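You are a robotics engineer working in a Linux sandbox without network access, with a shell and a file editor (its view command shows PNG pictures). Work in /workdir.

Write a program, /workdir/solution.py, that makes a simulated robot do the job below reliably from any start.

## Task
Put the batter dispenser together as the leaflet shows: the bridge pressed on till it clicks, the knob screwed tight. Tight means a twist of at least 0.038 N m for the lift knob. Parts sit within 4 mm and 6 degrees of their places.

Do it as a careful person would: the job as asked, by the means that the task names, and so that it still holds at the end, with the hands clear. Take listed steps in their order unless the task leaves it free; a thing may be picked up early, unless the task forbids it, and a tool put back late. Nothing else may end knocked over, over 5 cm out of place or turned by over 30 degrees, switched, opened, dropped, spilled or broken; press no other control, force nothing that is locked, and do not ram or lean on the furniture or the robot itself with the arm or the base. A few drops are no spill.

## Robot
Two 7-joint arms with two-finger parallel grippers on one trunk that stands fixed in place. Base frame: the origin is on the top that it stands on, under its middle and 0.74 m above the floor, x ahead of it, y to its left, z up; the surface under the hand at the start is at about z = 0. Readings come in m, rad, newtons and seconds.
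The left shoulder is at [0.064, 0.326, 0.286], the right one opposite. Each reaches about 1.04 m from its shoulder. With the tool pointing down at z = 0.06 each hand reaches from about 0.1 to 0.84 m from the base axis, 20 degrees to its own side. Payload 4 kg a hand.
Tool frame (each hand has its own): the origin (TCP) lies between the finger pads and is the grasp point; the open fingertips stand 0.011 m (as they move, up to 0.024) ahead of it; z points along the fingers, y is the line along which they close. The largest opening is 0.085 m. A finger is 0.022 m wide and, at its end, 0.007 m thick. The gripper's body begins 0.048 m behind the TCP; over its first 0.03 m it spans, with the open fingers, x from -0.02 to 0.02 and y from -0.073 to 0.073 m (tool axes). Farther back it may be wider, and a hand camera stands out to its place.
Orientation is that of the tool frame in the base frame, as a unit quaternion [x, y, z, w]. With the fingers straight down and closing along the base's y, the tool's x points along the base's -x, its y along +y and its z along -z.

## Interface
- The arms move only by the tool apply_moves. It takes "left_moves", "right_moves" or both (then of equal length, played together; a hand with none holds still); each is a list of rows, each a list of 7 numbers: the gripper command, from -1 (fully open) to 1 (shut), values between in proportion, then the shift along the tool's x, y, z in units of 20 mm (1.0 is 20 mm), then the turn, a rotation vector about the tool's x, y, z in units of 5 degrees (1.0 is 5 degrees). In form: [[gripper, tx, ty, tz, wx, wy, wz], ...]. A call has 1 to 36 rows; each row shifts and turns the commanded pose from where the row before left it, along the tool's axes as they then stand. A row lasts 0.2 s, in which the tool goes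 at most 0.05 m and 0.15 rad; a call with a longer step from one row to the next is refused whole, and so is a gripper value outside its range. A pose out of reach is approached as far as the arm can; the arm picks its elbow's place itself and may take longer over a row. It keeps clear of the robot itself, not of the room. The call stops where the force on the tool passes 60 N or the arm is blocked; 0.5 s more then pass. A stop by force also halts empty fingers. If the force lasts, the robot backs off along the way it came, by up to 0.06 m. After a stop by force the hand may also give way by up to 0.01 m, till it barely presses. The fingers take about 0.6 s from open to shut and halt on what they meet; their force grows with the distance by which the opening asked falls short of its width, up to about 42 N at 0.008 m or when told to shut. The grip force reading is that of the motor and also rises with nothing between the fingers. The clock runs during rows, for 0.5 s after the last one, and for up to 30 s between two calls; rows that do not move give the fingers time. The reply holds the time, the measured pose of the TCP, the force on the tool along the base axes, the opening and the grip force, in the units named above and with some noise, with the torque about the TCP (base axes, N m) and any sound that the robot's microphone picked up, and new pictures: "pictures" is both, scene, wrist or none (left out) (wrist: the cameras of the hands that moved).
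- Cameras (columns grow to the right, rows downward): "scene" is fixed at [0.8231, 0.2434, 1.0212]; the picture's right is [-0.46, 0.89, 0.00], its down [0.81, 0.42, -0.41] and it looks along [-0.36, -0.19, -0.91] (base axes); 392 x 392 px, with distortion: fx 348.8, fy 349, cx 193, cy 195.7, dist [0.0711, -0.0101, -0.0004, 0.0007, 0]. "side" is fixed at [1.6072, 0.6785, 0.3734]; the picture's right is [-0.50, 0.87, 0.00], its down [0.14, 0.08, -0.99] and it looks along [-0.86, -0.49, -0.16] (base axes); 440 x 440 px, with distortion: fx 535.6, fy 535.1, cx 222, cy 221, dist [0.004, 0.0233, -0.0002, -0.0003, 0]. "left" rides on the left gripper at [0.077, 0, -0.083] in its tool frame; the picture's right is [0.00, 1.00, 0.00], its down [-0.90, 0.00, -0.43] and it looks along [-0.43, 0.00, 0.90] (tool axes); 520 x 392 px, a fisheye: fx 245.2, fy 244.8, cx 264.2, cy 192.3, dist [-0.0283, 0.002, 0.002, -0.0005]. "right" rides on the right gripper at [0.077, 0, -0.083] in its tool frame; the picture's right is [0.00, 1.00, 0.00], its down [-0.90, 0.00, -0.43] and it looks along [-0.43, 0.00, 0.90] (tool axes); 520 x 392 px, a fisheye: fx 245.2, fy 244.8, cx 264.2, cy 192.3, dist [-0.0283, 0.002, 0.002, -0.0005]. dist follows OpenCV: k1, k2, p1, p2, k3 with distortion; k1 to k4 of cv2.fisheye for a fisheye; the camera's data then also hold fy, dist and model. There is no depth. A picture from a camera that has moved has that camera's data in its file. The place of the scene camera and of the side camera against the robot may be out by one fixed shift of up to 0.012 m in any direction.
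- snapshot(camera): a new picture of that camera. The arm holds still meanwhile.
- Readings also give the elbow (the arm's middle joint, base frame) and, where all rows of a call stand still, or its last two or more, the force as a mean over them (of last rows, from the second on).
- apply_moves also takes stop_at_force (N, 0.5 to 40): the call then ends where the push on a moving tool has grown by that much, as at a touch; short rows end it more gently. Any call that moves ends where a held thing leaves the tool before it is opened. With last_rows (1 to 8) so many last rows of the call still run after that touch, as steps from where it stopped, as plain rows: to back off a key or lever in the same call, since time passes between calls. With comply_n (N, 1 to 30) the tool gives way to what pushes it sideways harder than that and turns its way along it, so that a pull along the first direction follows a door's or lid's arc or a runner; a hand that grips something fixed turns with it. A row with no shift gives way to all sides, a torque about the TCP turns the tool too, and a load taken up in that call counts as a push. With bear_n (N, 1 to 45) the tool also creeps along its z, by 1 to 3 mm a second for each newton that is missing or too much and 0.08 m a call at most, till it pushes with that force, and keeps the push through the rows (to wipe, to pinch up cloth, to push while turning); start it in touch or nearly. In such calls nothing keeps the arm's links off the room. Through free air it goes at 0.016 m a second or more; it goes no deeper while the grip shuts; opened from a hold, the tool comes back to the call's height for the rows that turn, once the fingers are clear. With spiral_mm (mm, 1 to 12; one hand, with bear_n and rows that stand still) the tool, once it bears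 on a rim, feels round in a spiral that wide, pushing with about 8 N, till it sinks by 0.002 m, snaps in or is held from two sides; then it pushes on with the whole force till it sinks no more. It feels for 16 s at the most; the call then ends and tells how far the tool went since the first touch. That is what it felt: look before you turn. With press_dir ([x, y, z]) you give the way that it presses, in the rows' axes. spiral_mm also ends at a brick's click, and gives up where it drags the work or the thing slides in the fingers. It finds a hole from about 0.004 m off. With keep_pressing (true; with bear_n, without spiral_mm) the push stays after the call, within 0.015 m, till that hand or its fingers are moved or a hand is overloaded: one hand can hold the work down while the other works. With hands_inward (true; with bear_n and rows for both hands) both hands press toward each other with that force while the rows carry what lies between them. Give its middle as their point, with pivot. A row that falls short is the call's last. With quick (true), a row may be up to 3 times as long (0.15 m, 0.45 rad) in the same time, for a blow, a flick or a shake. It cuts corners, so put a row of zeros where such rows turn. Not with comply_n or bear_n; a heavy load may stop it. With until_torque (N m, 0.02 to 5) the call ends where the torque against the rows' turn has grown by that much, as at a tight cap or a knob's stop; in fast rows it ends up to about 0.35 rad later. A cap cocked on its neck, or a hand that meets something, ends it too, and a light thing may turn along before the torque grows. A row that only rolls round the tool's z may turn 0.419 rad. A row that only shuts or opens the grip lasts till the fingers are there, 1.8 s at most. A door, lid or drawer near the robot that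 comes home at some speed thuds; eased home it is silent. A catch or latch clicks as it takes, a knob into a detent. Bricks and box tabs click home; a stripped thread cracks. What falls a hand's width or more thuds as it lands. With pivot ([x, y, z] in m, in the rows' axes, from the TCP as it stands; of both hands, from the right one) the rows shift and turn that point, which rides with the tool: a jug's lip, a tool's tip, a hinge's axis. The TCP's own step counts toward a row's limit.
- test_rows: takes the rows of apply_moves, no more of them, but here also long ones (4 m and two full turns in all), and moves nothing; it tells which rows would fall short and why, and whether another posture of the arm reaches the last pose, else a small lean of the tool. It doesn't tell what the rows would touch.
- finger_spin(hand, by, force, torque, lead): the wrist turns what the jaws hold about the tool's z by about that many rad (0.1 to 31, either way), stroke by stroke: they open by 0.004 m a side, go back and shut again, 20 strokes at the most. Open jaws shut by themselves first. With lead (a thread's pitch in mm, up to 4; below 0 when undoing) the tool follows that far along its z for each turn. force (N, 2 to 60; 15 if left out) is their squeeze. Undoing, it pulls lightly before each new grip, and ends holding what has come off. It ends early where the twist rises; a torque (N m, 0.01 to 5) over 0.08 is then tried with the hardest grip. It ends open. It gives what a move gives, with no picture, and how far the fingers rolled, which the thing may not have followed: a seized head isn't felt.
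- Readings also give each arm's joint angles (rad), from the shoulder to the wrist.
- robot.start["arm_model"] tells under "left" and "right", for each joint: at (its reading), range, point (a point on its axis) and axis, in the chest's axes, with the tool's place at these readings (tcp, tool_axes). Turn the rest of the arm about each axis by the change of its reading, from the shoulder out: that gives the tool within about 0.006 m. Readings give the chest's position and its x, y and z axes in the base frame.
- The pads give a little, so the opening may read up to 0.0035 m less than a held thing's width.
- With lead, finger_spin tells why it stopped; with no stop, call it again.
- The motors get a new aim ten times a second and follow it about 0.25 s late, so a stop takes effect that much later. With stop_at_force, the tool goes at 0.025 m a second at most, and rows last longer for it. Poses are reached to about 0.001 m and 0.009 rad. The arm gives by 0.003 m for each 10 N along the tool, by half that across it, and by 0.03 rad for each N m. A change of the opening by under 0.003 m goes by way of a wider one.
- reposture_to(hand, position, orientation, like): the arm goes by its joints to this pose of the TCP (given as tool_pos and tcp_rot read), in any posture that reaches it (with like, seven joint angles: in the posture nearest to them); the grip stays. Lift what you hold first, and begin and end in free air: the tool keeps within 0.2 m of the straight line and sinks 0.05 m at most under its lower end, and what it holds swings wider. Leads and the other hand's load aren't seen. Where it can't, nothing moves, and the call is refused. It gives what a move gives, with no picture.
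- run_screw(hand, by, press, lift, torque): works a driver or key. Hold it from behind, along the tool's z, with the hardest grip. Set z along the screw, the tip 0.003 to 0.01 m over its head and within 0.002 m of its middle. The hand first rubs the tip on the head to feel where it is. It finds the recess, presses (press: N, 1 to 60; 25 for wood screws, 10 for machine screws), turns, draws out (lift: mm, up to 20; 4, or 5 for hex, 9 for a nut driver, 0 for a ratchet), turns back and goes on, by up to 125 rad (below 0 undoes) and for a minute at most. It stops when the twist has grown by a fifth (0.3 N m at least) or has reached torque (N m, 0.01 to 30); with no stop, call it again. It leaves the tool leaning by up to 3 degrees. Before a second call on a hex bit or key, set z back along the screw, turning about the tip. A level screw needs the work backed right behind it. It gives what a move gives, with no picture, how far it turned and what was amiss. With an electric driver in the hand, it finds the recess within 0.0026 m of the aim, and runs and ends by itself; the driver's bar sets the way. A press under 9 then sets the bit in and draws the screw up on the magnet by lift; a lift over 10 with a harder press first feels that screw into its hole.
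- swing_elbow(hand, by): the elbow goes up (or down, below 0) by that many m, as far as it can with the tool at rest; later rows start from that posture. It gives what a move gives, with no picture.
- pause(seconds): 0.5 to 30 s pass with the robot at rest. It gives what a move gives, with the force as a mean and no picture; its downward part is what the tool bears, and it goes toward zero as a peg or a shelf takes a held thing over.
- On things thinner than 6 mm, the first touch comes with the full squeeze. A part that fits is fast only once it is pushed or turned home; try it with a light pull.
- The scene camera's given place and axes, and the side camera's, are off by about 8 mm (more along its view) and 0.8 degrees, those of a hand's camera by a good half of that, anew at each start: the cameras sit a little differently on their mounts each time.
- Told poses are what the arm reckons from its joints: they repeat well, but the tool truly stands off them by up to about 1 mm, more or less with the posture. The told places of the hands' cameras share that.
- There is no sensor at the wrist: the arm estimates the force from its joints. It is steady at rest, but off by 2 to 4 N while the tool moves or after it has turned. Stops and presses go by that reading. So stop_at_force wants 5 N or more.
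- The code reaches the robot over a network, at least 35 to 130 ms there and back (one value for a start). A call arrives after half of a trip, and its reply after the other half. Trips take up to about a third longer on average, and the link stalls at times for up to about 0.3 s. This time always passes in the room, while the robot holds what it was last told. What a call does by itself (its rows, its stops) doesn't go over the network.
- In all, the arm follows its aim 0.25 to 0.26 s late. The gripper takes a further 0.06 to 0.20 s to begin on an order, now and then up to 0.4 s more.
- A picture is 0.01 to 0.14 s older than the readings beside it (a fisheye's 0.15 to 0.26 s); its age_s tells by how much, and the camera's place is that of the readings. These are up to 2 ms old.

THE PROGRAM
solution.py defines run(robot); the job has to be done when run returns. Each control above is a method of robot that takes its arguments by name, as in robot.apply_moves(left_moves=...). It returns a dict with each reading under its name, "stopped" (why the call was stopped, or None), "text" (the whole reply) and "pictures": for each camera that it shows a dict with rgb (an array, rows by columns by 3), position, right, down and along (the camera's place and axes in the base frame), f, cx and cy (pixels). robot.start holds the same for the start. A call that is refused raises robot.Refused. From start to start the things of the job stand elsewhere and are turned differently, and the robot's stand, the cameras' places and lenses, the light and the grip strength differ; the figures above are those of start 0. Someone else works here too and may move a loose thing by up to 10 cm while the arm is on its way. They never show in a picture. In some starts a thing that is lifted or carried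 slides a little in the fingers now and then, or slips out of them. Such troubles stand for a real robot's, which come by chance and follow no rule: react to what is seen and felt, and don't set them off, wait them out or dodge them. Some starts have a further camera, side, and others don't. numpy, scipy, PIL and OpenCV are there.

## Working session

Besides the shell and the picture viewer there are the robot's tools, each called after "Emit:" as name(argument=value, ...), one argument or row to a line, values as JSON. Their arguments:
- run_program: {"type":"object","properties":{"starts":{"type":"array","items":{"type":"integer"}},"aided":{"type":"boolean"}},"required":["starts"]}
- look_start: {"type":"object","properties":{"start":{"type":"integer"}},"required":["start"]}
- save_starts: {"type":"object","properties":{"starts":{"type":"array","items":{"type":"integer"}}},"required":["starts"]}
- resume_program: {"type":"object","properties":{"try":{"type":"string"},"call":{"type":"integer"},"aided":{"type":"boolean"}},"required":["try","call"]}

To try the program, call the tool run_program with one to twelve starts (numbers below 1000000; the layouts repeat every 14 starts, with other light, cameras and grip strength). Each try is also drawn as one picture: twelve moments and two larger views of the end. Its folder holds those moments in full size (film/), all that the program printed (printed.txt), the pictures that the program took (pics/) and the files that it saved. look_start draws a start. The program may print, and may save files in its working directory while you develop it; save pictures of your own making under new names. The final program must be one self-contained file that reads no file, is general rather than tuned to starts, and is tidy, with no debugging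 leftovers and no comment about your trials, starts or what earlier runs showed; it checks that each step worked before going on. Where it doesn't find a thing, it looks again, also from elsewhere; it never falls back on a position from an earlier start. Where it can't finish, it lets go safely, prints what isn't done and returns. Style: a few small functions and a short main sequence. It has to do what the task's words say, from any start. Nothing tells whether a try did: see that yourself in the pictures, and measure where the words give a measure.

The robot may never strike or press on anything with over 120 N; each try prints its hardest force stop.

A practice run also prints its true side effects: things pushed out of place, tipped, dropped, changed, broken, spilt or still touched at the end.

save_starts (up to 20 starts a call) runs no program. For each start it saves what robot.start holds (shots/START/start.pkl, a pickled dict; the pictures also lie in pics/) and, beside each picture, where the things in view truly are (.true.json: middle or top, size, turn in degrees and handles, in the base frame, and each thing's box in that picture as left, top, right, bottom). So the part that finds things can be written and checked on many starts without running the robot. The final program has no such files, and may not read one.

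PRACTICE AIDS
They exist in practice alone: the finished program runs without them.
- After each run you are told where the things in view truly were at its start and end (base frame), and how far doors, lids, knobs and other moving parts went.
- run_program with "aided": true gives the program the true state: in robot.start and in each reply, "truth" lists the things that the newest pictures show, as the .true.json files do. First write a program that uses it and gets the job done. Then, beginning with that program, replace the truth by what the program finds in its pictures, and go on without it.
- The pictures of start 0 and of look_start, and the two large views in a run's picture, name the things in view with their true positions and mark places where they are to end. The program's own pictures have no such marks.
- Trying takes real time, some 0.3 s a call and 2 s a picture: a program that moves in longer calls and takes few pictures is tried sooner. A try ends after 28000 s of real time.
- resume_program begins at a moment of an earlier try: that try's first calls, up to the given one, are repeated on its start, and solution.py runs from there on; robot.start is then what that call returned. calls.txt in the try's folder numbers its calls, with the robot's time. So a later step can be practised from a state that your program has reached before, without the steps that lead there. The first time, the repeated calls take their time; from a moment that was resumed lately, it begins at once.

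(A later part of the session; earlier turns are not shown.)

```bash
cd /workdir/dev; sed -n 1,400p p3.py
```

```text
# ------------------------------------------------------------------- bench

class Bench:
    """The two hands, and what is known about the things on the table."""

    def __init__(self, robot):
        self.clicks = []              # the sounds of the bridge snapping on and popping off
        self.hands = left, right = [Hand(robot, name, self.clicks) for name in ("left", "right")]
        left.other, right.other = right, left
        self.at = {}
        self.riders = {STAND: {}, BLOCK: {part: pose(place) for part, place in ON_BLOCK.items()}}
        self.missing = {}             # things to be looked for, and about where they were last
        self.setbacks = 0
        self.table = self.clutter = None

    def clicked(self):
        return self.clicks[-1:] == ["snap"]

    def holder(self):
        return next((hand for hand in self.hands if hand.load), None)

    def carrier(self, part):
        return next((base for base, riders in self.riders.items() if part in riders), part)

    def forget(self, part):
        for places in (self.at, self.missing, *self.riders.values()):
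            places.pop(part, None)

    def where(self, part):
        base = self.carrier(part)
        return self.at[base] @ self.riders.get(base, {}).get(part, pose())

    def layers(self, thing):
        return [(thing, pose()), *self.riders.get(thing, {}).items()]

    def points(self, *without):
        """Points on the trunk and on the things that have been found."""
        return np.concatenate([TRUNK, *(carry(T @ place, part.edges()[:, 0]) for thing, T in self.at.items()
                                        for part, place in self.layers(thing) if part not in without)])

    def discount(self, views, sought):
        """Marks the edges of the other things in the views, so that they count less for the one that is sought."""
        for view in views:
            for thing in self.at.keys() - {sought, POT}:
                for pixel in trace(view, self.layers(thing), self.at[thing], np.eye(12)[0], view.free)[0]:
                    cv2.circle(view.known, np.int32(pixel.round()).tolist(), 2, 1, -1)

    def search(self, thing, views, rests=(pose(),), middle=(0.45, 0, 0), half=0.6):
        """The best match of a thing within a square of the table, and the share of its edges that were found."""
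        starts = [start for rest in rests for start in outlines(thing, rest, views, self.table, middle, half, 5)]
        starts += [(score, T @ alias) for score, T in starts for alias in thing.aliases]
        fits = [(score, *fit(views, self.layers(thing), T, leeway(thing, T, 0.008))) for score, T in starts]
        return max(fits, key=lambda f: 0.5 * f[0] + f[2])[1:]

    def search_near(self, part, views, guesses, scatter):
        """The best match of a part that may lie askew on other things, near one of some poses."""
        shakes = RANDOM.normal(size=(10, 6)) * [scatter, scatter, 0.004, 0.1, 0.1, 0.15] * (np.arange(10) > 0)[:, None]
        starts = [pose(shake[:3]) @ T @ pose(rotation=shake[3:]) for T in guesses for shake in shakes]
        return best_fit(fit(views, self.layers(part), T, [0.008, 0.008, 0.004, 0.08, 0.08, 0.15 * has_heading(part, T)])
                        for T in starts)

    def search_fallen(self, part, views, last, seats):
        """The best match of a part that has been dropped or moved: on the table, or on the things under its last place."""
        self.discount(views, part)
        note("last", part, last, 0)
        far = self.search(part, views, part.rests, last[:3, 3], 0.25)
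        note("far", part, *far)
        below = [pose([*last[:2, 3], 0.012], Z * yaw) @ rest for rest in part.rests[:2]
                 for yaw in heading(last) + (ROUND[::4] if lean(rest) else np.zeros(1))]
        near = best_fit([self.search_near(part, views, [far[0], *seats], 0.008), self.search_near(part, views, below, 0.02)])
        near = self.search_near(part, views, [near[0]], 0.004)
        note("near", part, *near)
        T, share = clearly_better(*((T, share - 0.3 * (self.clutter.query(T[:3, 3])[0] < 0.03)) for T, share in (far, near)), 0.03)
        if part is CUP and abs(T[2, 2]) > 0.8 and looks_hollow(views, T) != (T[2, 2] > 0):
            T = T @ CUP.rests[-1]
        return T, share

    def locate(self, thing, views):
        """Updates a thing's pose from close views, also if it has been moved; gives how far it went."""
        before = self.at[thing]
        self.discount(views, thing)
        T, share = fit(views, self.layers(thing), before, leeway(thing, before, 0.003))
        if share < 0.85:
            rest = min(thing.rests, key=lambda rest: abs(lean(rest) - lean(before)))
            T, share = clearly_better((T, share), self.search(thing, views, [rest], before[:3, 3], 0.14))
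        note("locate", thing, T, share)
        if share < 0.55:
            self.missing[thing] = before
            raise Trouble(f"the {thing.name} is not where it was")
        self.at[thing] = T
        return norm((T - before)[:3, 3]) + 0.1 * norm((T - before)[:3, 2])

    def survey(self):
        """Pictures of the whole table, with both arms parked afterwards."""
        views = []
        for hand in self.hands:
            hand.rise(0.32)
            for yaw, tilt in ((2.1, 0), (0, 0), (0, 0.7), (-1.6, 0.3)):
                hand.swing(tool([0.38 + 0.1 * tilt, (0.22 + 0.12 * tilt) * hand.side, 0.5], yaw * hand.side, tilt))
                views.append(hand.look())
            hand.park()
        self.table = bare_colour(views)
        return views

    def calibrate(self, hand):
        """Finds how the hand's camera truly sits, from views of the stand with the wrist turned four ways."""
        for _ in range(3):
            middle = carry(self.at[STAND], np.array([0, 0.015, 0.30]))
            azimuth, views = np.arctan2(*(middle - hand.shoulder)[1::-1]), []
            for angle in (-2.4, -0.8, 0.8, 2.4):
                hand.swing(hand.within_reach(tool(middle, azimuth + angle * hand.side)))
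                views.append(hand.look())
            hand.mount[:] = 0
            T, share = fit(views, self.layers(STAND), self.at[STAND], [0.004, 0.004, 0, 0, 0, 0.08, 0.004, 0.004] + [0.008] * 4)
            note("calibrate", STAND, T, share)
            if share > 0.8:
                self.at[STAND] = T
                hand.park()
                return views
            hand.mount[:] = 0
            self.at[STAND] = self.search(STAND, views[-2:])[0]
        raise Trouble("the stand was not seen well enough")

    def take_stock(self, views, things):
        """Finds the things in the views, and notes as clutter whatever else hides the table."""
        for thing in things:
            self.at[thing], share = self.search(thing, views)
            note("stock", thing, self.at[thing], share)
            if share < 0.65:
                self.missing[thing] = self.at[thing]
        grid = ground([0.45, 0], 0.8, 0.01)
        covered, weights = cover(views, grid, self.table)
        bare = ((covered < 0.5) & (weights > 0)).any(0)
        beyond = grid[0, bare[abs(grid[:, 0, 0] - 0.15) < 0.2].mean(0) < 0.3, 1]
        for hand in self.hands:
            hand.room = max(hand.room, min(abs(beyond[beyond * hand.side > 0.33]), default=0.8) - 0.095)
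            hand.depth = max(grid[bare.mean(1) > 0.15, 0, 0], default=0.6) - 0.085
        cells = grid[~bare]
        cells = cells[cKDTree(self.points()[:, :2]).query(cells[:, :2])[0] > 0.035]
        self.clutter = cKDTree(np.concatenate([cells + Z * z for z in np.arange(0.02, 0.27, 0.04)]))

    def efforts(self, hand, part, paths):
        """For each path of tool poses: how hard it is on the arm, and how close the hand comes to things."""
        body, costs = gripper(part.width + 0.02), []
        known = cKDTree(self.points(part, *self.riders[STAND].keys() & {ROD}))
        margin = np.minimum(2 * body[:, 3] - 0.015, 0.03)
        for path in paths:
            cost = HOPELESS * ((carry(path[0], body[:, :3])[:, 2] < body[:, 3]).any() or path[0][2, 2] > 0.1)
            cost = cost or (hand.strain(path[0]) + hand.strain(path[-1]) + 20 * (1 + path[0][2, 2])
                            + 0.3 * abs(hand.posture(path[0]) - hand.read("joint angles"))[6])
            for T in path if cost < HOPELESS else ():
                for tree, weight in ((known, 3), (self.clutter, 0.5)):
                    gaps = tree.query(carry(T, body[:, :3]), distance_upper_bound=0.1)[0] - body[:, 3]
                    cost += weight * (np.clip(1 - gaps / margin, 0, 2) ** 3).sum()
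            costs.append(cost)
        return np.array(costs) + RANDOM.uniform(0, 4 * self.setbacks, len(costs))

    def low_way(self, hand, T, top):
        """The corners of the lowest way to a pose that is clear for the hand and its load, if there is one."""
        things = cKDTree(np.r_[self.points(), self.clutter.data])
        body = np.r_[gripper(hand.load.width), np.pad(carry(inv(hand.hold), hand.load.edges()[:, 0]), ((0, 0), (0, 1)))]
        aside = unit(np.cross(Z, (T - hand.pose)[:3, 3]))
        for height, detour in product(np.arange(T[2, 3], top, 0.04), (0, 0.1, -0.1, 0.2, -0.2)):
            start, end = (hand.within_reach(lifted(U, max(0, height - U[2, 3]))) for U in (hand.pose, T))
            corner = pose(detour * aside) @ between(start, end, 2)[1]
            poses = between(start, corner, 15) + between(corner, end, 15)
            gaps = [(things.query(carry(U, body[:, :3]))[0] - body[:, 3]).min() for U in poses]
            if min(gaps) > min(0.03, gaps[0], gaps[-1]) - 0.003 and max(map(hand.strain, poses)) < 30:
                if abs(np.diff([hand.read("joint angles"), *map(hand.posture, poses)], axis=0)).max() < 1:
                    return start, corner, end, T

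    def bring(self, hand, T):
        """Takes a hand to a pose: with a load by a low way where there is one, else over everything."""
        top = 0.31 + abs(hand.hold[2, 3]) if hand.load else 0.32
        way = hand.load and self.low_way(hand, T, top)
        note("low way", hand.load, hand, way[1]) if way else None
        if not way or any(hand.move(U, stop_at_force=12) for U in way):
            hand.travel(T, top)

    def easiest(self, hand, part, poses, hold, rise, back=0.0):
        """Among these poses of the part, the one that suits the hand best, with its cost."""
        costs = self.efforts(hand, part, [[T @ hold, *(backed(lifted(T @ hold, rise * f), back * f) for f in (0.3, 0.6, 1)),
                                           lifted(T @ hold, rise)] for T in poses])
        return costs.min(), poses[costs.argmin()]

    def seat(self, hand, part, hold):
        return self.easiest(hand, part, part.alike(lifted(self.at[STAND], part.seat)), hold, max(0.06, 0.2 - part.seat))

    def rod_hold(self, hand):
        """The best path to a level grip on the rod between bridge and knob, with its cost."""
        x, y = self.where(ROD)[:2, 3]
        poses = [pads([x, y, 0.207], yaw, np.pi / 2) for yaw in ROUND]
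        paths = [[lifted(backed(T, 0.10), 0.06), backed(T, 0.06), T] for T in poses]
        other_arm = cKDTree(hand.other.limbs(hand.other.posture(tool([x, y, 0.25], 0))))
        gaps = np.array([other_arm.query(np.concatenate([hand.limbs(hand.posture(T)) for T in path]))[0].min() for path in paths])
        costs = self.efforts(hand, ROD, paths) + 4000 * np.maximum(0.16 - gaps, 0)
        return costs.min(), paths[costs.argmin()]

    def spots(self, part, rest):
        """Poses of the part, so resting, on a clear place that both hands reach."""
        cells = ground([0.35, 0], 0.25, 0.01).reshape(-1, 3)
        room = cKDTree(np.r_[self.points(part), self.clutter.data][:, :2]).query(cells[:, :2])[0]
        spot = pose(cells[np.argmax(np.minimum(room, 0.12) - 0.1 * norm(cells - [0.32, 0, 0], axis=1))])
        return [spot @ spin(yaw) @ rest @ spin(angle) for yaw in ROUND for angle in part.spins[::12]]

    def plan(self, part, spots=None):
        """The best way to take the part to its seat, or to one of some spots: cost, hand, hold and the part's pose."""
        choices, place = [], self.where(part)
        for hand in self.hands:
            for hold in part.holds(place):
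                cost, T = self.easiest(hand, part, part.alike(place), hold, part.pull, 0.08)
                if cost < HOPELESS:
                    cost += (self.easiest(hand, part, spots, hold, 0.08) if spots else self.seat(hand, part, hold))[0]
                choices.append((cost + hand.parked, hand, hold, T))
        note("plan", part, choices)
        return min(choices, key=lambda choice: choice[0])


def best_fit(fits):
    return max(fits, key=lambda found: found[1])


def clearly_better(first, second, margin=0.05):
    """Of two fits, the second only if it explains the pictures clearly better."""
    return second if second[1] > first[1] + margin else first


def looks_hollow(views, T):
    """Whether the top of a standing cup shows a bright floor and a dark wall, rather than a plain underside."""
    top = ground(T[:3, 3], 0.015, 0.002) + Z * (carry(T, Z * 0.015)[2] + 0.015)
    shades = [np.percentile(sample(view.image, view.project(top)).sum(-1), (10, 90)) for view in views]
    note("hollow %s" % np.round([bright / dark for dark, bright in shades], 2), CUP, T, 0)
    return all(bright > 1.25 * dark for dark, bright in shades)


def leeway(thing, T, shift):
    """How far off the pose of a thing on the table may be."""
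    return [shift, shift, 0.004 * (thing is HOPPER), 0, 0, 20 * shift * has_heading(thing, T)]


# ----------------------------------------------------------------- looking

FLANKS = ((-0.03, -0.06, 0.01), (-0.03, 0.06, 0.01))
CORNERS = ((-0.14, -0.10, 0.01), (-0.14, 0.10, 0.01), (0.03, 0.12, 0.01), (0.03, -0.12, 0.01))
STEPS_DOWN = ((0, 0, 0.03), (0, 0, 0))


def look_round(bench, hand, T, offsets):
    """Pictures from places ahead of, beside and above a tool pose, as far as the known room allows."""
    ahead, views = unit(T[:3, 0] * [1, 1, 0]), []
    sides = sorted(hand.side * np.array([hand.room - 0.03, 0.03 - hand.other.room]))
    low, high = np.minimum([0.1, sides[0], 0], T[:3, 3]), np.maximum([hand.depth - 0.05, sides[1], 1], T[:3, 3])
    for offset in offsets:
        U = hand.within_reach(pose(np.clip(T[:3, 3] + offset @ np.array([ahead, np.cross(Z, ahead), Z]), low, high), turn(T)))
        if views:
            hand.move(U)
        else:
            bench.bring(hand, U)
        views.append(hand.look())
    return views


def overhead_views(bench, T, offsets=FLANKS):
    """Pictures from above a place, by an empty hand that reaches it."""
    def effort(hand):
        distance = norm(T[:2, 3] - hand.shoulder[:2])
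        return distance + 10 * max(0, 0.31 - distance) + 0.25 * hand.parked

    hand = min(bench.hands, key=effort)
    hand.other.park()
    hand.rise(0.32)
    hand.grip(0.085)
    azimuth = np.arctan2(*(T[:3, 3] - hand.shoulder)[1::-1])
    return look_round(bench, hand, tool([*T[:2, 3], 0.31], azimuth + 0.3 * RANDOM.normal() * bool(bench.setbacks)), offsets)


def in_hand(hand, views):
    """Corrects the hold by what the views show; the held part is then masked out of them."""
    middle, part = pose(0.012 * Z), hand.load
    layers = [(part, inv(hand.hold @ middle))]
    roll = 0.08 if len(part.spins) < 3 else 0.005
    steady = fit(views, layers, middle, [0.001, 0.001, 0.0003, 0.005, 0.008, 0.005], carried=True)
    depths = np.arange(0, max(0.001, part.edges()[:, 0, 2].max() - carry(hand.hold, 0.024 * Z)[2] - 0.002), 0.005)
    sunk = best_fit(fit(views, layers, inv(hand.hold) @ lifted(hand.hold, -depth) @ middle,
                        [0.001, 0.001, 0.003, 0.005, 0.008, roll], carried=True) for depth in depths)
    T, share = clearly_better(steady, sunk)
    askew = fit(views, layers, T, [0.004, 0.001, 0.003, 0.005, 0.08, roll], carried=True)
    T, share = clearly_better((T, share), askew, 0.12)
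    hand.hold = inv(T @ layers[0][1])
    note("in hand", hand.load, views[-1].tool @ inv(hand.hold), share, T)
    for view in views:
        view.hide(part, view.tool @ inv(hand.hold))


def refine(bench, views, part, spread, shape=None):
    """Refits a part that is on the stand; gives the share of its edges that were found."""
    T, share = fit(views, [(shape or part, pose())], bench.where(part), spread)
    note("refine", part, T, share)
    if share > 0.5:
        bench.riders[STAND][part] = inv(bench.at[STAND]) @ T
    return share


def on_seat(bench, thing, T):
    off = inv(lifted(bench.at[STAND], thing.seat)) @ T
    return thing in ORDER and norm(off[:3, 3]) < 0.006 and lean(off) < 0.08


def find(bench, thing, placed=False):
    """Looks where a thing has got to: on its seat, round where it was last, and then all over the table."""
    last = bench.missing.setdefault(thing, bench.at.get(thing))
    seats = thing.alike(lifted(bench.at[STAND], thing.seat)) if thing in ORDER and norm((last - bench.at[STAND])[:2, 3]) < 0.12 else []
    seats = sorted(seats, key=lambda U: norm(turn(inv(last) @ U)))[:1]
    T, share = last, 0
    if placed:
        T, share = fit(overhead_views(bench, last), bench.layers(thing), seats[0],
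                       [0.001, 0.001, 0.002, 0.012, 0.012, 0.02 * has_heading(thing, pose())])
        note("seat", thing, T, share)
    if share < 0.62:
        views = overhead_views(bench, last, CORNERS)
        T, share = clearly_better((T, share), bench.search_fallen(thing, views, last, seats))
    if share < 0.6:
        far = bench.search(thing, views + bench.survey(), thing.rests)[0]
        T, share = clearly_better((T, share), bench.search_fallen(thing, overhead_views(bench, far, CORNERS), far, []))
    if share < 0.55 - 0.01 * bench.setbacks:
        raise Trouble(f"the {thing.name} was not found")
    bench.forget(thing)
    if on_seat(bench, thing, T) and (thing is not BRIDGE or bench.clicked()):
        bench.riders[STAND][thing] = inv(bench.at[STAND]) @ T
    else:
        bench.at[thing] = T


# ---------------------------------------------------------------- handling

def approach(bench, part, spots):
    """Brings an open hand round the part, looking at it on the way; gives the hand."""
    thing = bench.carrier(part)
    for _ in range(4):
        cost, hand, hold, T = bench.plan(part, spots)
        if cost > HOPELESS:
            bench.missing[thing] = bench.at[thing]
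            break
        hand.other.park()
        hand.grip(0.085)
        hand.travel(backed(T @ hold, 0.10))
        for back in (0.10, 0.05):
            hand.move(backed(T @ hold, back), stop_at_force=10)
            if bench.locate(thing, [hand.look()]) > 0.025:
                break
            T = min(part.alike(bench.where(part)), key=lambda U: norm(turn(inv(T) @ U)))
        else:
            hand.grip(part.width + 0.025)
            if not hand.move(T @ hold, 0.005, stop_at_force=7) or norm((hand.pose - T @ hold)[:3, 3]) < 0.002:
                hand.settle(T @ hold)
                hand.hold = hold
                return hand
            bench.setbacks += 1
        hand.move(backed(hand.pose, 0.05))
    raise Trouble(f"the hand did not get to the {part.name}")


def fetch(bench, part, spots=None):
    """Picks the part up and lifts it clear; gives the hand that holds it."""
    hand = approach(bench, part, spots)
    width = hand.grip(0)
    note("gripped", part, hand)
    if part is HOPPER:
        bench.at.setdefault(POT, pose(bench.at[HOPPER][:3, 3] * [1, 1, 0]))
    bench.forget(part)
    if abs(width - part.width) > 0.0035:
        raise Trouble(f"the fingers missed the {part.name}")
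    hand.load = part
    hand.move(lifted(hand.pose, part.pull), 0.01)
    hand.move(hand.within_reach(backed(hand.pose, 0.04)))
    return hand


def centred(goal, T, height=0.0):
    """The goal, moved level onto the point at this height on the axis of T."""
    return pose((carry(T, Z * height) - goal[:3, 3]) * [1, 1, 0]) @ goal


def lower(hand, target):
    """Goes down to just under the target or till it touches; gives the height that is left."""
    if hand.pose[2, 3] < target[2, 3] + 0.05 or not hand.move(lifted(target, 0.045), 0.005, stop_at_force=7):
        hand.move(lifted(target, -0.003), 0.0015, stop_at_force=7)
    return hand.pose[2, 3] - target[2, 3]


def set_down(hand, goal, slack):
    """Lowers the held part to within slack of the goal, trying a little to each side wherever it is stopped."""
    across = hand.pose[:3, 1]
    nudges = [pose(0.0015 * (x * np.cross(Z, across) + y * across))
              for x, y in ((0, 0), (1, 0), (-1, 0), (0, 1), (0, -1), (2, 0), (-2, 0))]
    tries, least = [goal], np.inf
    while tries:
        goal = tries.pop(0)
```

```bash
cd /workdir/dev; sed -n '401,$p' p3.py
```

```text
        hand.move(lifted(goal @ hand.hold, hand.pose[2, 3] - (goal @ hand.hold)[2, 3]))
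        left = lower(hand, goal @ hand.hold)
        note("down" if left < slack else "stuck", hand.load, hand, goal @ hand.hold)
        if left < slack:
            return goal
        if left < least - 0.004:
            tries, least = [nudge @ goal for nudge in nudges], left
        hand.move(lifted(hand.pose, 0.005))
    raise Trouble(f"the {hand.load.name} does not go in")


def press(hand, force):
    """Presses the held part down, feeling round a little for the way in."""
    hand.play([pose()] * 8, bear_n=force, spiral_mm=2.5, press_dir=(-hand.pose[2, :3]).tolist())
    note("pressed", hand.load, hand)


def let_go(hand):
    hand.load = None
    hand.grip(float(hand.read("grip_width")) + 0.02)
    hand.move(lifted(hand.pose, 0.06), 0.01)


def put_down(bench, hand, spots):
    """Sets the held part on the table in whichever of these poses is easiest."""
    part = hand.load
    spot = bench.easiest(hand, part, spots, hand.hold, 0.08)[1]
    bench.bring(hand, lifted(spot @ hand.hold, 0.05))
    lower(hand, spot @ hand.hold)
    note("put", part, hand, spot @ hand.hold)
    let_go(hand)
    bench.at[part] = spot


def arrange(bench, part):
    """Sets the part down afresh, a step more upright each time, till a hand can take it to its seat."""
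    for _ in range(3):
        tipped = lean(bench.where(part))
        if (tipped < 0.7 or part in (HOPPER, ROD)) and bench.plan(part)[0] < AWKWARD:
            return
        spots = bench.spots(part, [rest for rest in part.rests if rest is part.rests[0] or lean(rest) < tipped - 0.7][-1])
        put_down(bench, fetch(bench, part, spots), spots)
        if tipped > 0.7:
            find(bench, part)


# ---------------------------------------------------------------- mounting

def aim(bench, hand):
    """Carries the held part to above its place; gives its pose when mounted, and views of that place."""
    part = hand.load
    clear = 0.045 if part is CUP else 0.255 if ROD in bench.riders[STAND] else 0.2
    for _ in range(3):
        goal = bench.seat(hand, part, hand.hold)[1]
        hover, before = lifted(goal, clear - part.seat) @ hand.hold, bench.at[STAND]
        if hover[2, 2] > -0.5:  # the camera of a level hand cannot see the stand below it
            bench.bring(hand, hand.within_reach(hover))
            in_hand(hand, [hand.look()])
            return goal, []
        views = look_round(bench, hand, hover, STEPS_DOWN if part is CUP else FLANKS)
        in_hand(hand, views)
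        if bench.locate(STAND, views) < 0.02:
            return bench.at[STAND] @ inv(before) @ goal, views
    raise Trouble("the stand does not stay in place")


def over_tip(bench, hand, goal, views):
    """Brings the held part just over the rod's tip; gives its pose when it stands on the tip."""
    if refine(bench, views, ROD, [0.0003, 0.0003, 0.0005, 0.012, 0.012], TIP) < 0.5:
        raise Trouble("the rod's tip was not seen")
    start = lifted(centred(goal, bench.where(ROD), 0.176), 0.233 - goal[2, 3])
    hand.move(lifted(start, 0.012) @ hand.hold)
    hand.settle(lifted(start, 0.008) @ hand.hold)
    return start


def snap_on(bench, hand):
    for force in (12, 16, 20):
        if not bench.clicked():
            press(hand, force)
    if not bench.clicked():
        raise Trouble("the bridge did not click")


def insert(bench, hand):
    """Puts the held part in its place, lets go and looks whether it sits there."""
    part = hand.load
    goal, views = aim(bench, hand)
    if part in (HOPPER, ROD, BRIDGE):
        base = HOOP if part is HOPPER else HOPPER
        refine(bench, views, base, [0.001, 0.001, 0.001, 0.005, 0.005, 0.01 * (base is HOOP)])
        goal = centred(goal, bench.where(base), {HOPPER: 0, ROD: 0.02, BRIDGE: 0.12}[part])
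    if part is KNOB:
        if lower(hand, centred(goal, over_tip(bench, hand, goal, views)) @ hand.hold) > 0.0013:
            press(hand, 9)
        note("on tip", KNOB, hand, goal @ hand.hold)
    elif part is SPRING:
        threaded = set_down(hand, lifted(over_tip(bench, hand, goal, views), -0.025), 0.004)
        lower(hand, lifted(centred(goal, threaded), 0.013) @ hand.hold)
    elif part is BRIDGE:
        set_down(hand, lifted(over_tip(bench, hand, goal, views), -0.025), 0.004)
        set_down(hand, goal, 0.012)
        snap_on(bench, hand)
    else:
        set_down(hand, goal, 0.0025 if part is CUP else 0.006)
    let_go(hand)
    bench.missing[part] = goal
    find(bench, part, placed=True)


def mount(bench, part):
    """Takes a part to its place, from wherever it is now."""
    if part not in bench.riders[STAND] and not bench.holder():
        arrange(bench, part)
        fetch(bench, part)
    if bench.holder():
        insert(bench, bench.holder())
    if part not in bench.riders[STAND]:
        raise Trouble(f"the {part.name} does not sit in its place")


# ---------------------------------------------------------------- screwing

def steady_rod(bench, helper):
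    """Takes the rod in a level grip above the bridge, so that it cannot turn."""
    helper.other.park()
    helper.rise(0.32)
    helper.grip(0.05)
    far, near, T = bench.rod_hold(helper)[1]
    helper.swing(far)
    helper.move(near, stop_at_force=10)
    refine(bench, [helper.look()], BRIDGE, [0.001, 0.001, 0.0005, 0, 0, 0.04])
    T = centred(T @ pose(0.012 * Z), bench.where(BRIDGE), 0.027) @ pose(-0.012 * Z)
    helper.grip(0.03)
    helper.move(T, 0.005, stop_at_force=8)
    helper.settle(T)
    width = helper.grip(0)
    note("gripped", ROD, helper)
    if abs(width - ROD.width) > 0.003:
        raise Trouble("the second hand missed the rod")


def reach_knob(bench, hand, T):
    """Brings the open hand from above to this pose round the knob, centred on it."""
    hand.grip(0.06)
    hand.travel(lifted(T, 0.04), 0.42)
    if refine(bench, [hand.look()], KNOB, [0.002, 0.002, 0.0005]) < 0.5:
        raise Trouble("the knob was not seen on the rod")
    T = centred(T, bench.where(KNOB), KNOB.waist)
    if hand.move(T, 0.005, stop_at_force=8):
        raise Trouble("the hand did not get round the knob")
    hand.settle(T)


def spin_until(hand, torque, angle):
    """Winds the open hand back, and screws on by at most this angle; tells whether the twist rose to the torque."""
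    hand.play([spin((-angle / 2 - hand.side * hand.read("joint angles")[6]) / 24)] * 24)
    hand.call("finger_spin", hand=hand.name, by=angle, force=15, torque=torque, lead=1.0)
    note("spun", KNOB, hand)
    return "twist" in hand.reply["text"]


def tighten(hand):
    """Runs the knob down and makes it tight, with the rod pressed into its seat so that it does not turn along."""
    helper = hand.other
    if any(spin_until(hand, 0.03, 3.0) for _ in range(24)):
        for force in (5, 8, 10):
            helper.play([pose()] * 8, bear_n=force, press_dir=(-helper.pose[2, :3]).tolist(), keep_pressing=True)
            if spin_until(hand, 0.06, 0.5):
                return
    raise Failure("the knob did not get tight")


def screw(bench):
    """Screws the knob, which sits on the rod's tip, tight while the other hand holds the rod."""
    if not bench.clicked():
        square_up(bench)
    upright = pose(bench.where(KNOB)[:3, 3])
    hold, choices = KNOB.holds(upright)[0], []
    for hand in bench.hands:
        cost, T = bench.easiest(hand, KNOB, KNOB.alike(upright), hold, 0.08)
        choices.append((cost + bench.rod_hold(hand.other)[0], hand, T @ hold))
    note("plan", KNOB, choices)
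    _, hand, T = min(choices, key=lambda choice: choice[0])
    try:
        steady_rod(bench, hand.other)
        reach_knob(bench, hand, T)
        tighten(hand)
    finally:
        leave_rod(hand.other)
        hand.other.park()


def leave_rod(helper):
    """Withdraws the other hand upward, and then the level one from under the knob."""
    if not helper.other.parked:
        let_go(helper.other)
        helper.other.rise(0.42)
        helper.other.park()
    if helper.pose[2, 3] < 0.3:
        helper.grip(0.03)
        helper.move(backed(helper.pose, 0.06))
        helper.move(lifted(backed(helper.pose, 0.04), 0.06))


def square_up(bench):
    """Turns the bridge square with the stand and presses it home again, if the work on the knob has disturbed it."""
    for _ in range(4):
        views = overhead_views(bench, bench.at[STAND])
        refine(bench, views, BRIDGE, [0.001, 0.001, 0.0005, 0, 0, 0.05])
        bench.locate(STAND, views)
        refine(bench, views, BRIDGE, [0.001, 0.001, 0.0005, 0, 0, 0.05])
        skew = (heading(bench.riders[STAND][BRIDGE]) + np.pi / 2) % np.pi - np.pi / 2
        say("skew", np.degrees(skew), TRUE.get("bridge"), TRUE.get("stand"))
        if abs(skew) < np.radians(2.5) and bench.clicked():
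            return
        hold = pads([-0.038, 0, 0.0105 + overhang(0.3)], 0, 0.3)
        _, T, hand = min(((*bench.easiest(hand, BRIDGE, BRIDGE.alike(bench.where(BRIDGE)), hold, 0.1), hand)
                          for hand in bench.hands), key=lambda choice: choice[0] + choice[2].parked)
        hand.other.park()
        hand.grip(0.035)
        hand.travel(lifted(T @ hold, 0.02))
        hand.move(T @ hold, 0.005, stop_at_force=6)
        hand.grip(0.016)
        hand.move(hand.pose @ inv(hold) @ spin(-skew) @ hold, 0.001, stop_at_force=10)
        if not bench.clicked():
            lower(hand, hand.pose)
        let_go(hand)
    raise Failure("the bridge does not sit square and home")


# ----------------------------------------------------------- the whole job

def draw_clear(bench):
    """Opens the hands that carry nothing, and lifts both clear."""
    for hand in bench.hands:
        if not hand.parked and not hand.load:
            let_go(hand)
        hand.rise(0.32)


def recover(bench):
    """Makes ready for another try: notes a part that has left the fingers as missing, or at times takes a new grip."""
    bench.setbacks += 1
    bench.missing.pop(STAND, None)
    hand = min(bench.hands, key=lambda hand: hand.parked)
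    for part in ORDER:
        if part not in (hand.load, *bench.at, *bench.missing) and bench.carrier(part) is part:
            bench.missing[part] = hand.pose @ inv(hand.hold)
    draw_clear(bench)
    if hand.load not in (None, ROD) and bench.setbacks % 2 == 0:
        put_down(bench, hand, bench.spots(hand.load, pose()))


def persevere(bench, step, *arguments):
    """Does a step, and starts it over where it fails."""
    bench.setbacks = 0
    for attempt in range(10):
        try:
            if attempt:
                recover(bench)
            for thing in list(bench.missing):
                find(bench, thing)
            return step(bench, *arguments)
        except Trouble as trouble:
            print(f"Trying again: {trouble}.")
    raise Failure("too many tries failed")


def give_up(bench, reason):
    """Tells what is not done, and sets down what is held."""
    left = [part.name for part in ORDER if part not in bench.riders[STAND]]
    print(f"Not done: {reason}. Not mounted: {', '.join(left) or 'nothing'}.")
    draw_clear(bench)
    hand = bench.holder()
    if hand:
        put_down(bench, hand, bench.spots(hand.load, pose()))


def run(robot):
    bench = Bench(robot)
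    try:
        views = bench.survey()
        bench.at[STAND] = bench.search(STAND, views)[0]
        for hand in bench.hands:
            views += bench.calibrate(hand)
        bench.take_stock(views, (BLOCK, CUP, HOOP, HOPPER, BRIDGE))
        for part in ORDER:
            persevere(bench, mount, part)
        persevere(bench, screw)
        persevere(bench, square_up)
    except (Trouble, Failure, robot.Refused) as reason:
        with suppress(Trouble, robot.Refused):
            give_up(bench, reason)
    for hand in bench.hands:
        with suppress(Trouble, robot.Refused):
            hand.park()
```

```bash
cd /workdir/dev; cat tail.py build.sh off.py t28.py sub.py
```

```text
# ======== development only ========
import pickle, time, collections
CLOCK = collections.Counter(last=time.time())
np.set_printoptions(precision=4, suppress=True, linewidth=170)
TRACE = []; DROP = []; DROPS = {}; LOG = []; TRUE = {}; TAG = ['']
NAMES = dict(stand='stand', cup='cup', bracket='hoop', hopper='hopper', rod='rod', spring='spring', bridge='bridge', knob='knob', block='block', leaflet='leaflet', pot='pot')
def _truth(r):
    for t in r.get('truth') or []:
        n = NAMES.get(t['name'].split()[-1])
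        if n: TRUE[n] = t
def true_pose(n):
    t = TRUE[n]
    return pose([*t['centre'][:2], t['foot_top_z'][0]], Z * np.radians(t['yaw'])) @ pose(Y * dict(stand=-.015, hoop=-.0175).get(n, 0))
import builtins
_out = open('dev.txt', 'w')
def say(*a): builtins.print(*a, file=_out, flush=True)
class Spy:
    def __init__(s, robot): s._r = robot; s.start = robot.start; s.Refused = robot.Refused; _truth(robot.start); s.last = None; s.n = 0
    def __getattr__(s, k):
        f = getattr(s._r, k)
        def call(**kw):
            t0 = time.time(); CLOCK['cpu'] += t0 - CLOCK['last']
            try: r = f(**kw)
            except s._r.Refused as e:
                say('   REFUSED', k, TAG[0], str(e)[:150], {a: np.round(b, 2) for a, b in kw.items() if a in ('position', 'like')}, s.last[kw.get('hand', 'left') + '_joint angles']); raise
            if k in ('apply_moves', 'reposture_to') and DROP:
                DROP[0] -= 1
                if DROP[0] == 0:
                    key = DROP[1] + '_moves'; DROP.clear(); s.n += 2
                    s._r.apply_moves(**{key: [[-1, 0, 0, 0, 0, 0, 0]]}); r = s._r.apply_moves(**{key: [[1, 0, 0, 0, 0, 0, 0]]}); say('   INJECTED DROP', r[key[:-5] + 'tool_pos'])
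            TRACE.append((s.n + 1, k, kw, {a: b for a, b in r.items() if a != 'pictures'}))
            s.n += 1; _truth(r); CLOCK['last'] = time.time(); kind = k + ' ' + ' '.join(a for a in kw if a in ('stop_at_force', 'bear_n')); CLOCK[kind] += time.time() - t0; CLOCK[kind + ' n'] += 1
            if k == 'snapshot' and kw['camera'] != 'scene':
                LOG.append((TAG[0], kw['camera'], r['pictures'][kw['camera']], {a: b for a, b in s.last.items() if a not in ('pictures', 'text')}, dict(TRUE)))
            elif k != 'snapshot':
                s.last = r
                extra = [l for l in r['text'].split('\n') if not l.startswith(('left_', 'right_', 'chest', 't:', 'left joints', 'right joints', 'stops so far', 'hardest press'))]
                if extra: say('   #%d %.0fs' % (s.n, r['t']), k, TAG[0], ' | '.join(extra)[:230])
            return r
        return call
def _err(T, part):
    n = part.name
    if n not in TRUE: return '?'
    if TRUE[n].get('tilt', 0) > 10:
        return 'ERR%s lean %.0f/%s' % ((1000 * (carry(T, Z * part.edges()[:, 0, 2].max() / 2) - TRUE[n]['centre'])).round(0), np.degrees(lean(T)), TRUE[n]['tilt'])
    U = true_pose(n); a = np.degrees(heading(T) - heading(U)); m = 360 / len(part.spins)
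    h = (TRUE[n]['foot_top_z'][1] - TRUE[n]['foot_top_z'][0]) / 2 * (part not in (STAND, HOOP, BLOCK))
    d = 1000 * (carry(T, Z * h) - carry(U, Z * h))
    return 'err(%.1f %.1f %.1f%s) tilt %.1f/%s' % (*d, ' %.1fd' % ((a + m / 2) % m - m / 2) if m > 100 else '', np.degrees(np.arccos(min(1, T[2, 2]))), TRUE[n].get('tilt'))
def note(tag, part, *a):
    TAG[0] = tag + ' ' + part.name
    if tag == 'plan':
        c = min(a[0], key=lambda c: c[0]); say('\nplan', part.name, c[1].name, 'cost %.1f tilt %.0f' % (c[0], np.degrees(np.arccos(-.99999 * c[2][2, 2]))))
    elif isinstance(a[0], Hand):
        h = a[0]; t = TRUE.get(part.name, {})
        if tag == 'gripped' and DROPS.get(part.name): DROP[:] = [DROPS[part.name].pop(0), h.name]
        say('%s %s #%d %.0fs' % (tag, part.name, SPY[0].n, h.reply['t']), h.name[0], h.read('tool_pos'), 'F', h.read('force'), 'M %.3f' % h.read('wrist_torque')[2], 'w', h.read('grip_width'), h.read('grasp_force'), 'true', t.get('centre'), t.get('foot_top_z'), t.get('yaw'), t.get('tilt'), *(('off', (1000 * (h.pose - a[1])[:3, 3]).round(1)) if len(a) > 1 else ()))
    else:
        say('%s %s #%d v%d' % (tag, part.name, SPY[0].n, len(LOG) - 1), '%.2f' % a[1], _err(a[0], part), *(('d', (1000 * (a[2][:3, 3] - Z * .012)).round(1), np.degrees(turn(a[2])).round(1)) if len(a) > 2 else ()))
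        NOTES.append((tag, part.name, len(LOG) - 1, a))
NOTES = []; SPY = []
PARTS = {p.name: p for p in (POT, STAND, BLOCK, CUP, HOOP, HOPPER, ROD, SPRING, BRIDGE, KNOB)}
STATES = {}; STOP = None
def print(*a): say('PRINT', *a); builtins.print(*a)
_recover = recover; _persevere = persevere; NOW = [None]
def recover(bench):
    say('   truth', TRUE.get(NOW[0])); _recover(bench); say('   truth', TRUE.get(NOW[0]))
def persevere(bench, step, *a):
    name = NOW[0] = a[0].name if a else step.__name__
    STATES[name] = dict(call=SPY[0].n, at={p.name: T for p, T in bench.at.items()}, riders={b.name: {p.name: T for p, T in r.items()} for b, r in bench.riders.items()},
        table=bench.table, clutter=np.array(bench.clutter.data), hands=[(h.mount.copy(), h.parked, h.command, h.room, h.depth) for h in bench.hands], clicks=list(bench.clicks))
    say('== %s from call %d' % (name, SPY[0].n))
    if name == STOP: raise SystemError('dev stop')
    return _persevere(bench, step, *a)
def restore(robot, run_, name):
    st = pickle.load(open('/workdir/runs/%s/states.pkl' % run_, 'rb'))[name]; robot.n = st['call']
    bench = Bench(robot); bench.at = {PARTS[n]: T for n, T in st['at'].items()}; bench.table = st['table']; bench.clutter = cKDTree(st['clutter'])
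    bench.riders = {PARTS[b]: {PARTS[n]: T for n, T in r.items()} for b, r in st['riders'].items()}
    for h, s in zip(bench.hands, st['hands']): h.mount, h.parked, h.command, h.room, h.depth = (*s, 1.0)[:5]
    bench.clicks += st.get('clicks', ['snap'] * (BRIDGE in bench.riders[STAND]))
    return bench
def resume(robot, run_, name):
    bench = restore(robot, run_, name)
    for part in ORDER[ORDER.index(PARTS[name]):] if name in PARTS else (): persevere(bench, mount, part)
    if name != 'square_up': persevere(bench, screw)
    persevere(bench, square_up)
    for hand in bench.hands: hand.park()
_run = run
def run(robot):
    SPY.append(Spy(robot)); t00 = time.time()
    if 'ANY' in DROPS:
        r = np.random.default_rng(int(robot.start['pictures']['scene']['rgb'].sum())); n = DROPS.pop('ANY')
        for name in r.choice(n[1:], n[0], replace=False): DROPS[str(name)] = [int(r.integers(2, 9))]
        say('drops', DROPS)
    try: resume(SPY[0], *RESUME) if RESUME else _run(SPY[0])
    except Exception as e:
        import traceback; say(traceback.format_exc()[-1200:]); say({n: (t['centre'], t['foot_top_z'], t['yaw'], t.get('tilt')) for n, t in TRUE.items()})
    finally:
        say('END #%d %.0fs cpu %.0f real %.0f' % (SPY[0].n, SPY[0].last['t'], CLOCK['cpu'], time.time() - t00), {k: round(v) for k, v in CLOCK.items() if k != 'last'})
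        for n, o in (('log', LOG), ('notes', NOTES), ('states', STATES), ('trace', TRACE)): pickle.dump(o, open(n + '.pkl', 'wb'))
cd /workdir/dev && cat p1.py p2.py p3.py tail.py > ../solution.py && echo "RESUME = ${1:-None}; ${2:-pass}" >> ../solution.py && python -B -c "import ast;ast.parse(open('../solution.py').read())"
"""offline helpers"""
import sys,pickle,glob,time,os
import numpy as np
src=''.join(open('/workdir/dev/'+f).read() for f in ('p1.py','p2.py','p3.py') if os.path.exists('/workdir/dev/'+f))
open('/tmp/sol_mod.py','w').write(src); sys.path.insert(0,'/tmp'); sys.dont_write_bytecode=True
from sol_mod import *
np.set_printoptions(precision=4,suppress=True,linewidth=170)
class _R: start={}
def load(run):
    log=pickle.load(open(glob.glob(f'/workdir/runs/{run}/log.pkl')[0],'rb'))
    hands={n:Hand(_R,n,[]) for n in('left','right')}; V=[]
    for l in log:
        h=hands[l[1]]; h.reply=l[3]; v=View(h,l[2]); v.tag=l[0]; v.reply=l[3]; v.truth=l[4]; v.extra=l[5:] ; V.append(v)
    return hands,V
def tp(v,n):
    t=v.truth[n]
    return pose([*t['centre'][:2],t['foot_top_z'][0]],Z*np.radians(t['yaw']))@pose(Y*dict(stand=-.015,hoop=-.0175).get(n,0))
def err(T,U,part=None):
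    a=np.degrees(heading(T)-heading(U)); m=360/(len(part.spins) if part else 1)
    return '(%.1f %.1f %.1f %s)'%(*(1000*(T-U)[:3,3]),'%.1fd'%((a+m/2)%m-m/2) if m>100 else '')
def overlay(v,layers,T,scale=3,pad=25,mask=None,size=None):
    px,n,_=trace(v,layers,T,np.r_[1e-3,np.zeros(11)],v.clear if mask is None else mask)
    im=(255*(v.lens['rgb']/255)**.75).astype(np.uint8)
    if not len(px): px=np.array([[260,200.]])
    lo=np.maximum(px.min(0)-pad,0).astype(int); hi=(px.max(0)+pad).astype(int)
    if size:
        c=(lo+hi)//2; r=max(hi-lo)//2; lo=c-r; hi=c+r; scale=size/(2*r)
    M=np.array([[scale,0,(.5-lo[0])*scale-.5],[0,scale,(.5-lo[1])*scale-.5]])
    im=cv2.warpAffine(im,M,(size,size) if size else tuple(int(k) for k in (hi-lo)*scale),flags=cv2.INTER_CUBIC)
    for u in px@M[:,:2].T+M[:,2]: cv2.circle(im,(int(u[0]*16),int(u[1]*16)),18,(0,255,0),-1,cv2.LINE_AA,4)
    return im
def show(ims,c=4,f='/tmp/m1.png'):
    h=max(i.shape[0] for i in ims); w=max(i.shape[1] for i in ims)
    ims=[np.pad(i,((0,h-i.shape[0]),(0,w-i.shape[1]),(0,0))) for i in ims]
    while len(ims)%c: ims.append(ims[0]*0)
    cv2.imwrite(f,np.vstack([np.hstack(ims[i:i+c]) for i in range(0,len(ims),c)])[...,::-1])
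I4=np.eye(4)
import sol_mod
sol_mod.note=lambda *a:None
PARTS = {p.name: p for p in (POT, STAND, BLOCK, CUP, HOOP, HOPPER, ROD, SPRING, BRIDGE, KNOB)}
def state(run,name):
    st = pickle.load(open('/workdir/runs/%s/states.pkl' % run, 'rb'))[name]
    b = Bench(_R); b.at = {PARTS[n]: T for n, T in st['at'].items()}; b.table = st['table']; b.clutter = cKDTree(st['clutter'])
    b.riders = {PARTS[k]: {PARTS[n]: T for n, T in r.items()} for k, r in st['riders'].items()}
    for h, s in zip(b.hands, st['hands']): h.mount, h.parked, h.command, h.room, h.depth = (*s, 1.0)[:5]
    return b
"""in_hand on logged views, starting from the nominal hold"""
from off import *
import sol_mod
def mounts(run,hands):
    st=pickle.load(open(f'/workdir/runs/{run}/states.pkl','rb'))
    for h,s in zip(hands.values(),list(st.values())[0]['hands']): h.mount=s[0].copy()
if __name__=='__main__':
  for run in sys.argv[1:]:
    hands,V=load(run); mounts(run,hands); N=pickle.load(open(f'/workdir/runs/{run}/notes.pkl','rb')); seen=0; out=[]
    for tag,name,i,a in N:
        if tag!='in hand' or (name=='rod' and seen>1): continue
        seen+=name=='rod'
        P=PARTS[name]; vs=V[i-1:i+1]; h=vs[0].hand; h.load=P
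        if V[i-1].tag!=V[i].tag: vs=vs[1:]
        h.hold=inv(a[0])@vs[-1].tool@a[2]@pose(-.012*Z)   # hold before the look
        got=[]; sol_mod.note=lambda *k:got.append(k); in_hand(h,vs); T=got[0][2]; U=tp(vs[-1],name)
        if vs[-1].truth[name].get('tilt',0)<10: out.append('%s %.2f>%.2f z%.0f>%.0f'%(name,a[1],got[0][3],1e3*(a[0]-U)[2,3],1e3*(T-U)[2,3]))
    print(run,' | '.join(out))
def sub(f,a,b):
    s=open(f).read(); assert s.count(a)==1,(f,s.count(a),a); open(f,'w').write(s.replace(a,b))
```

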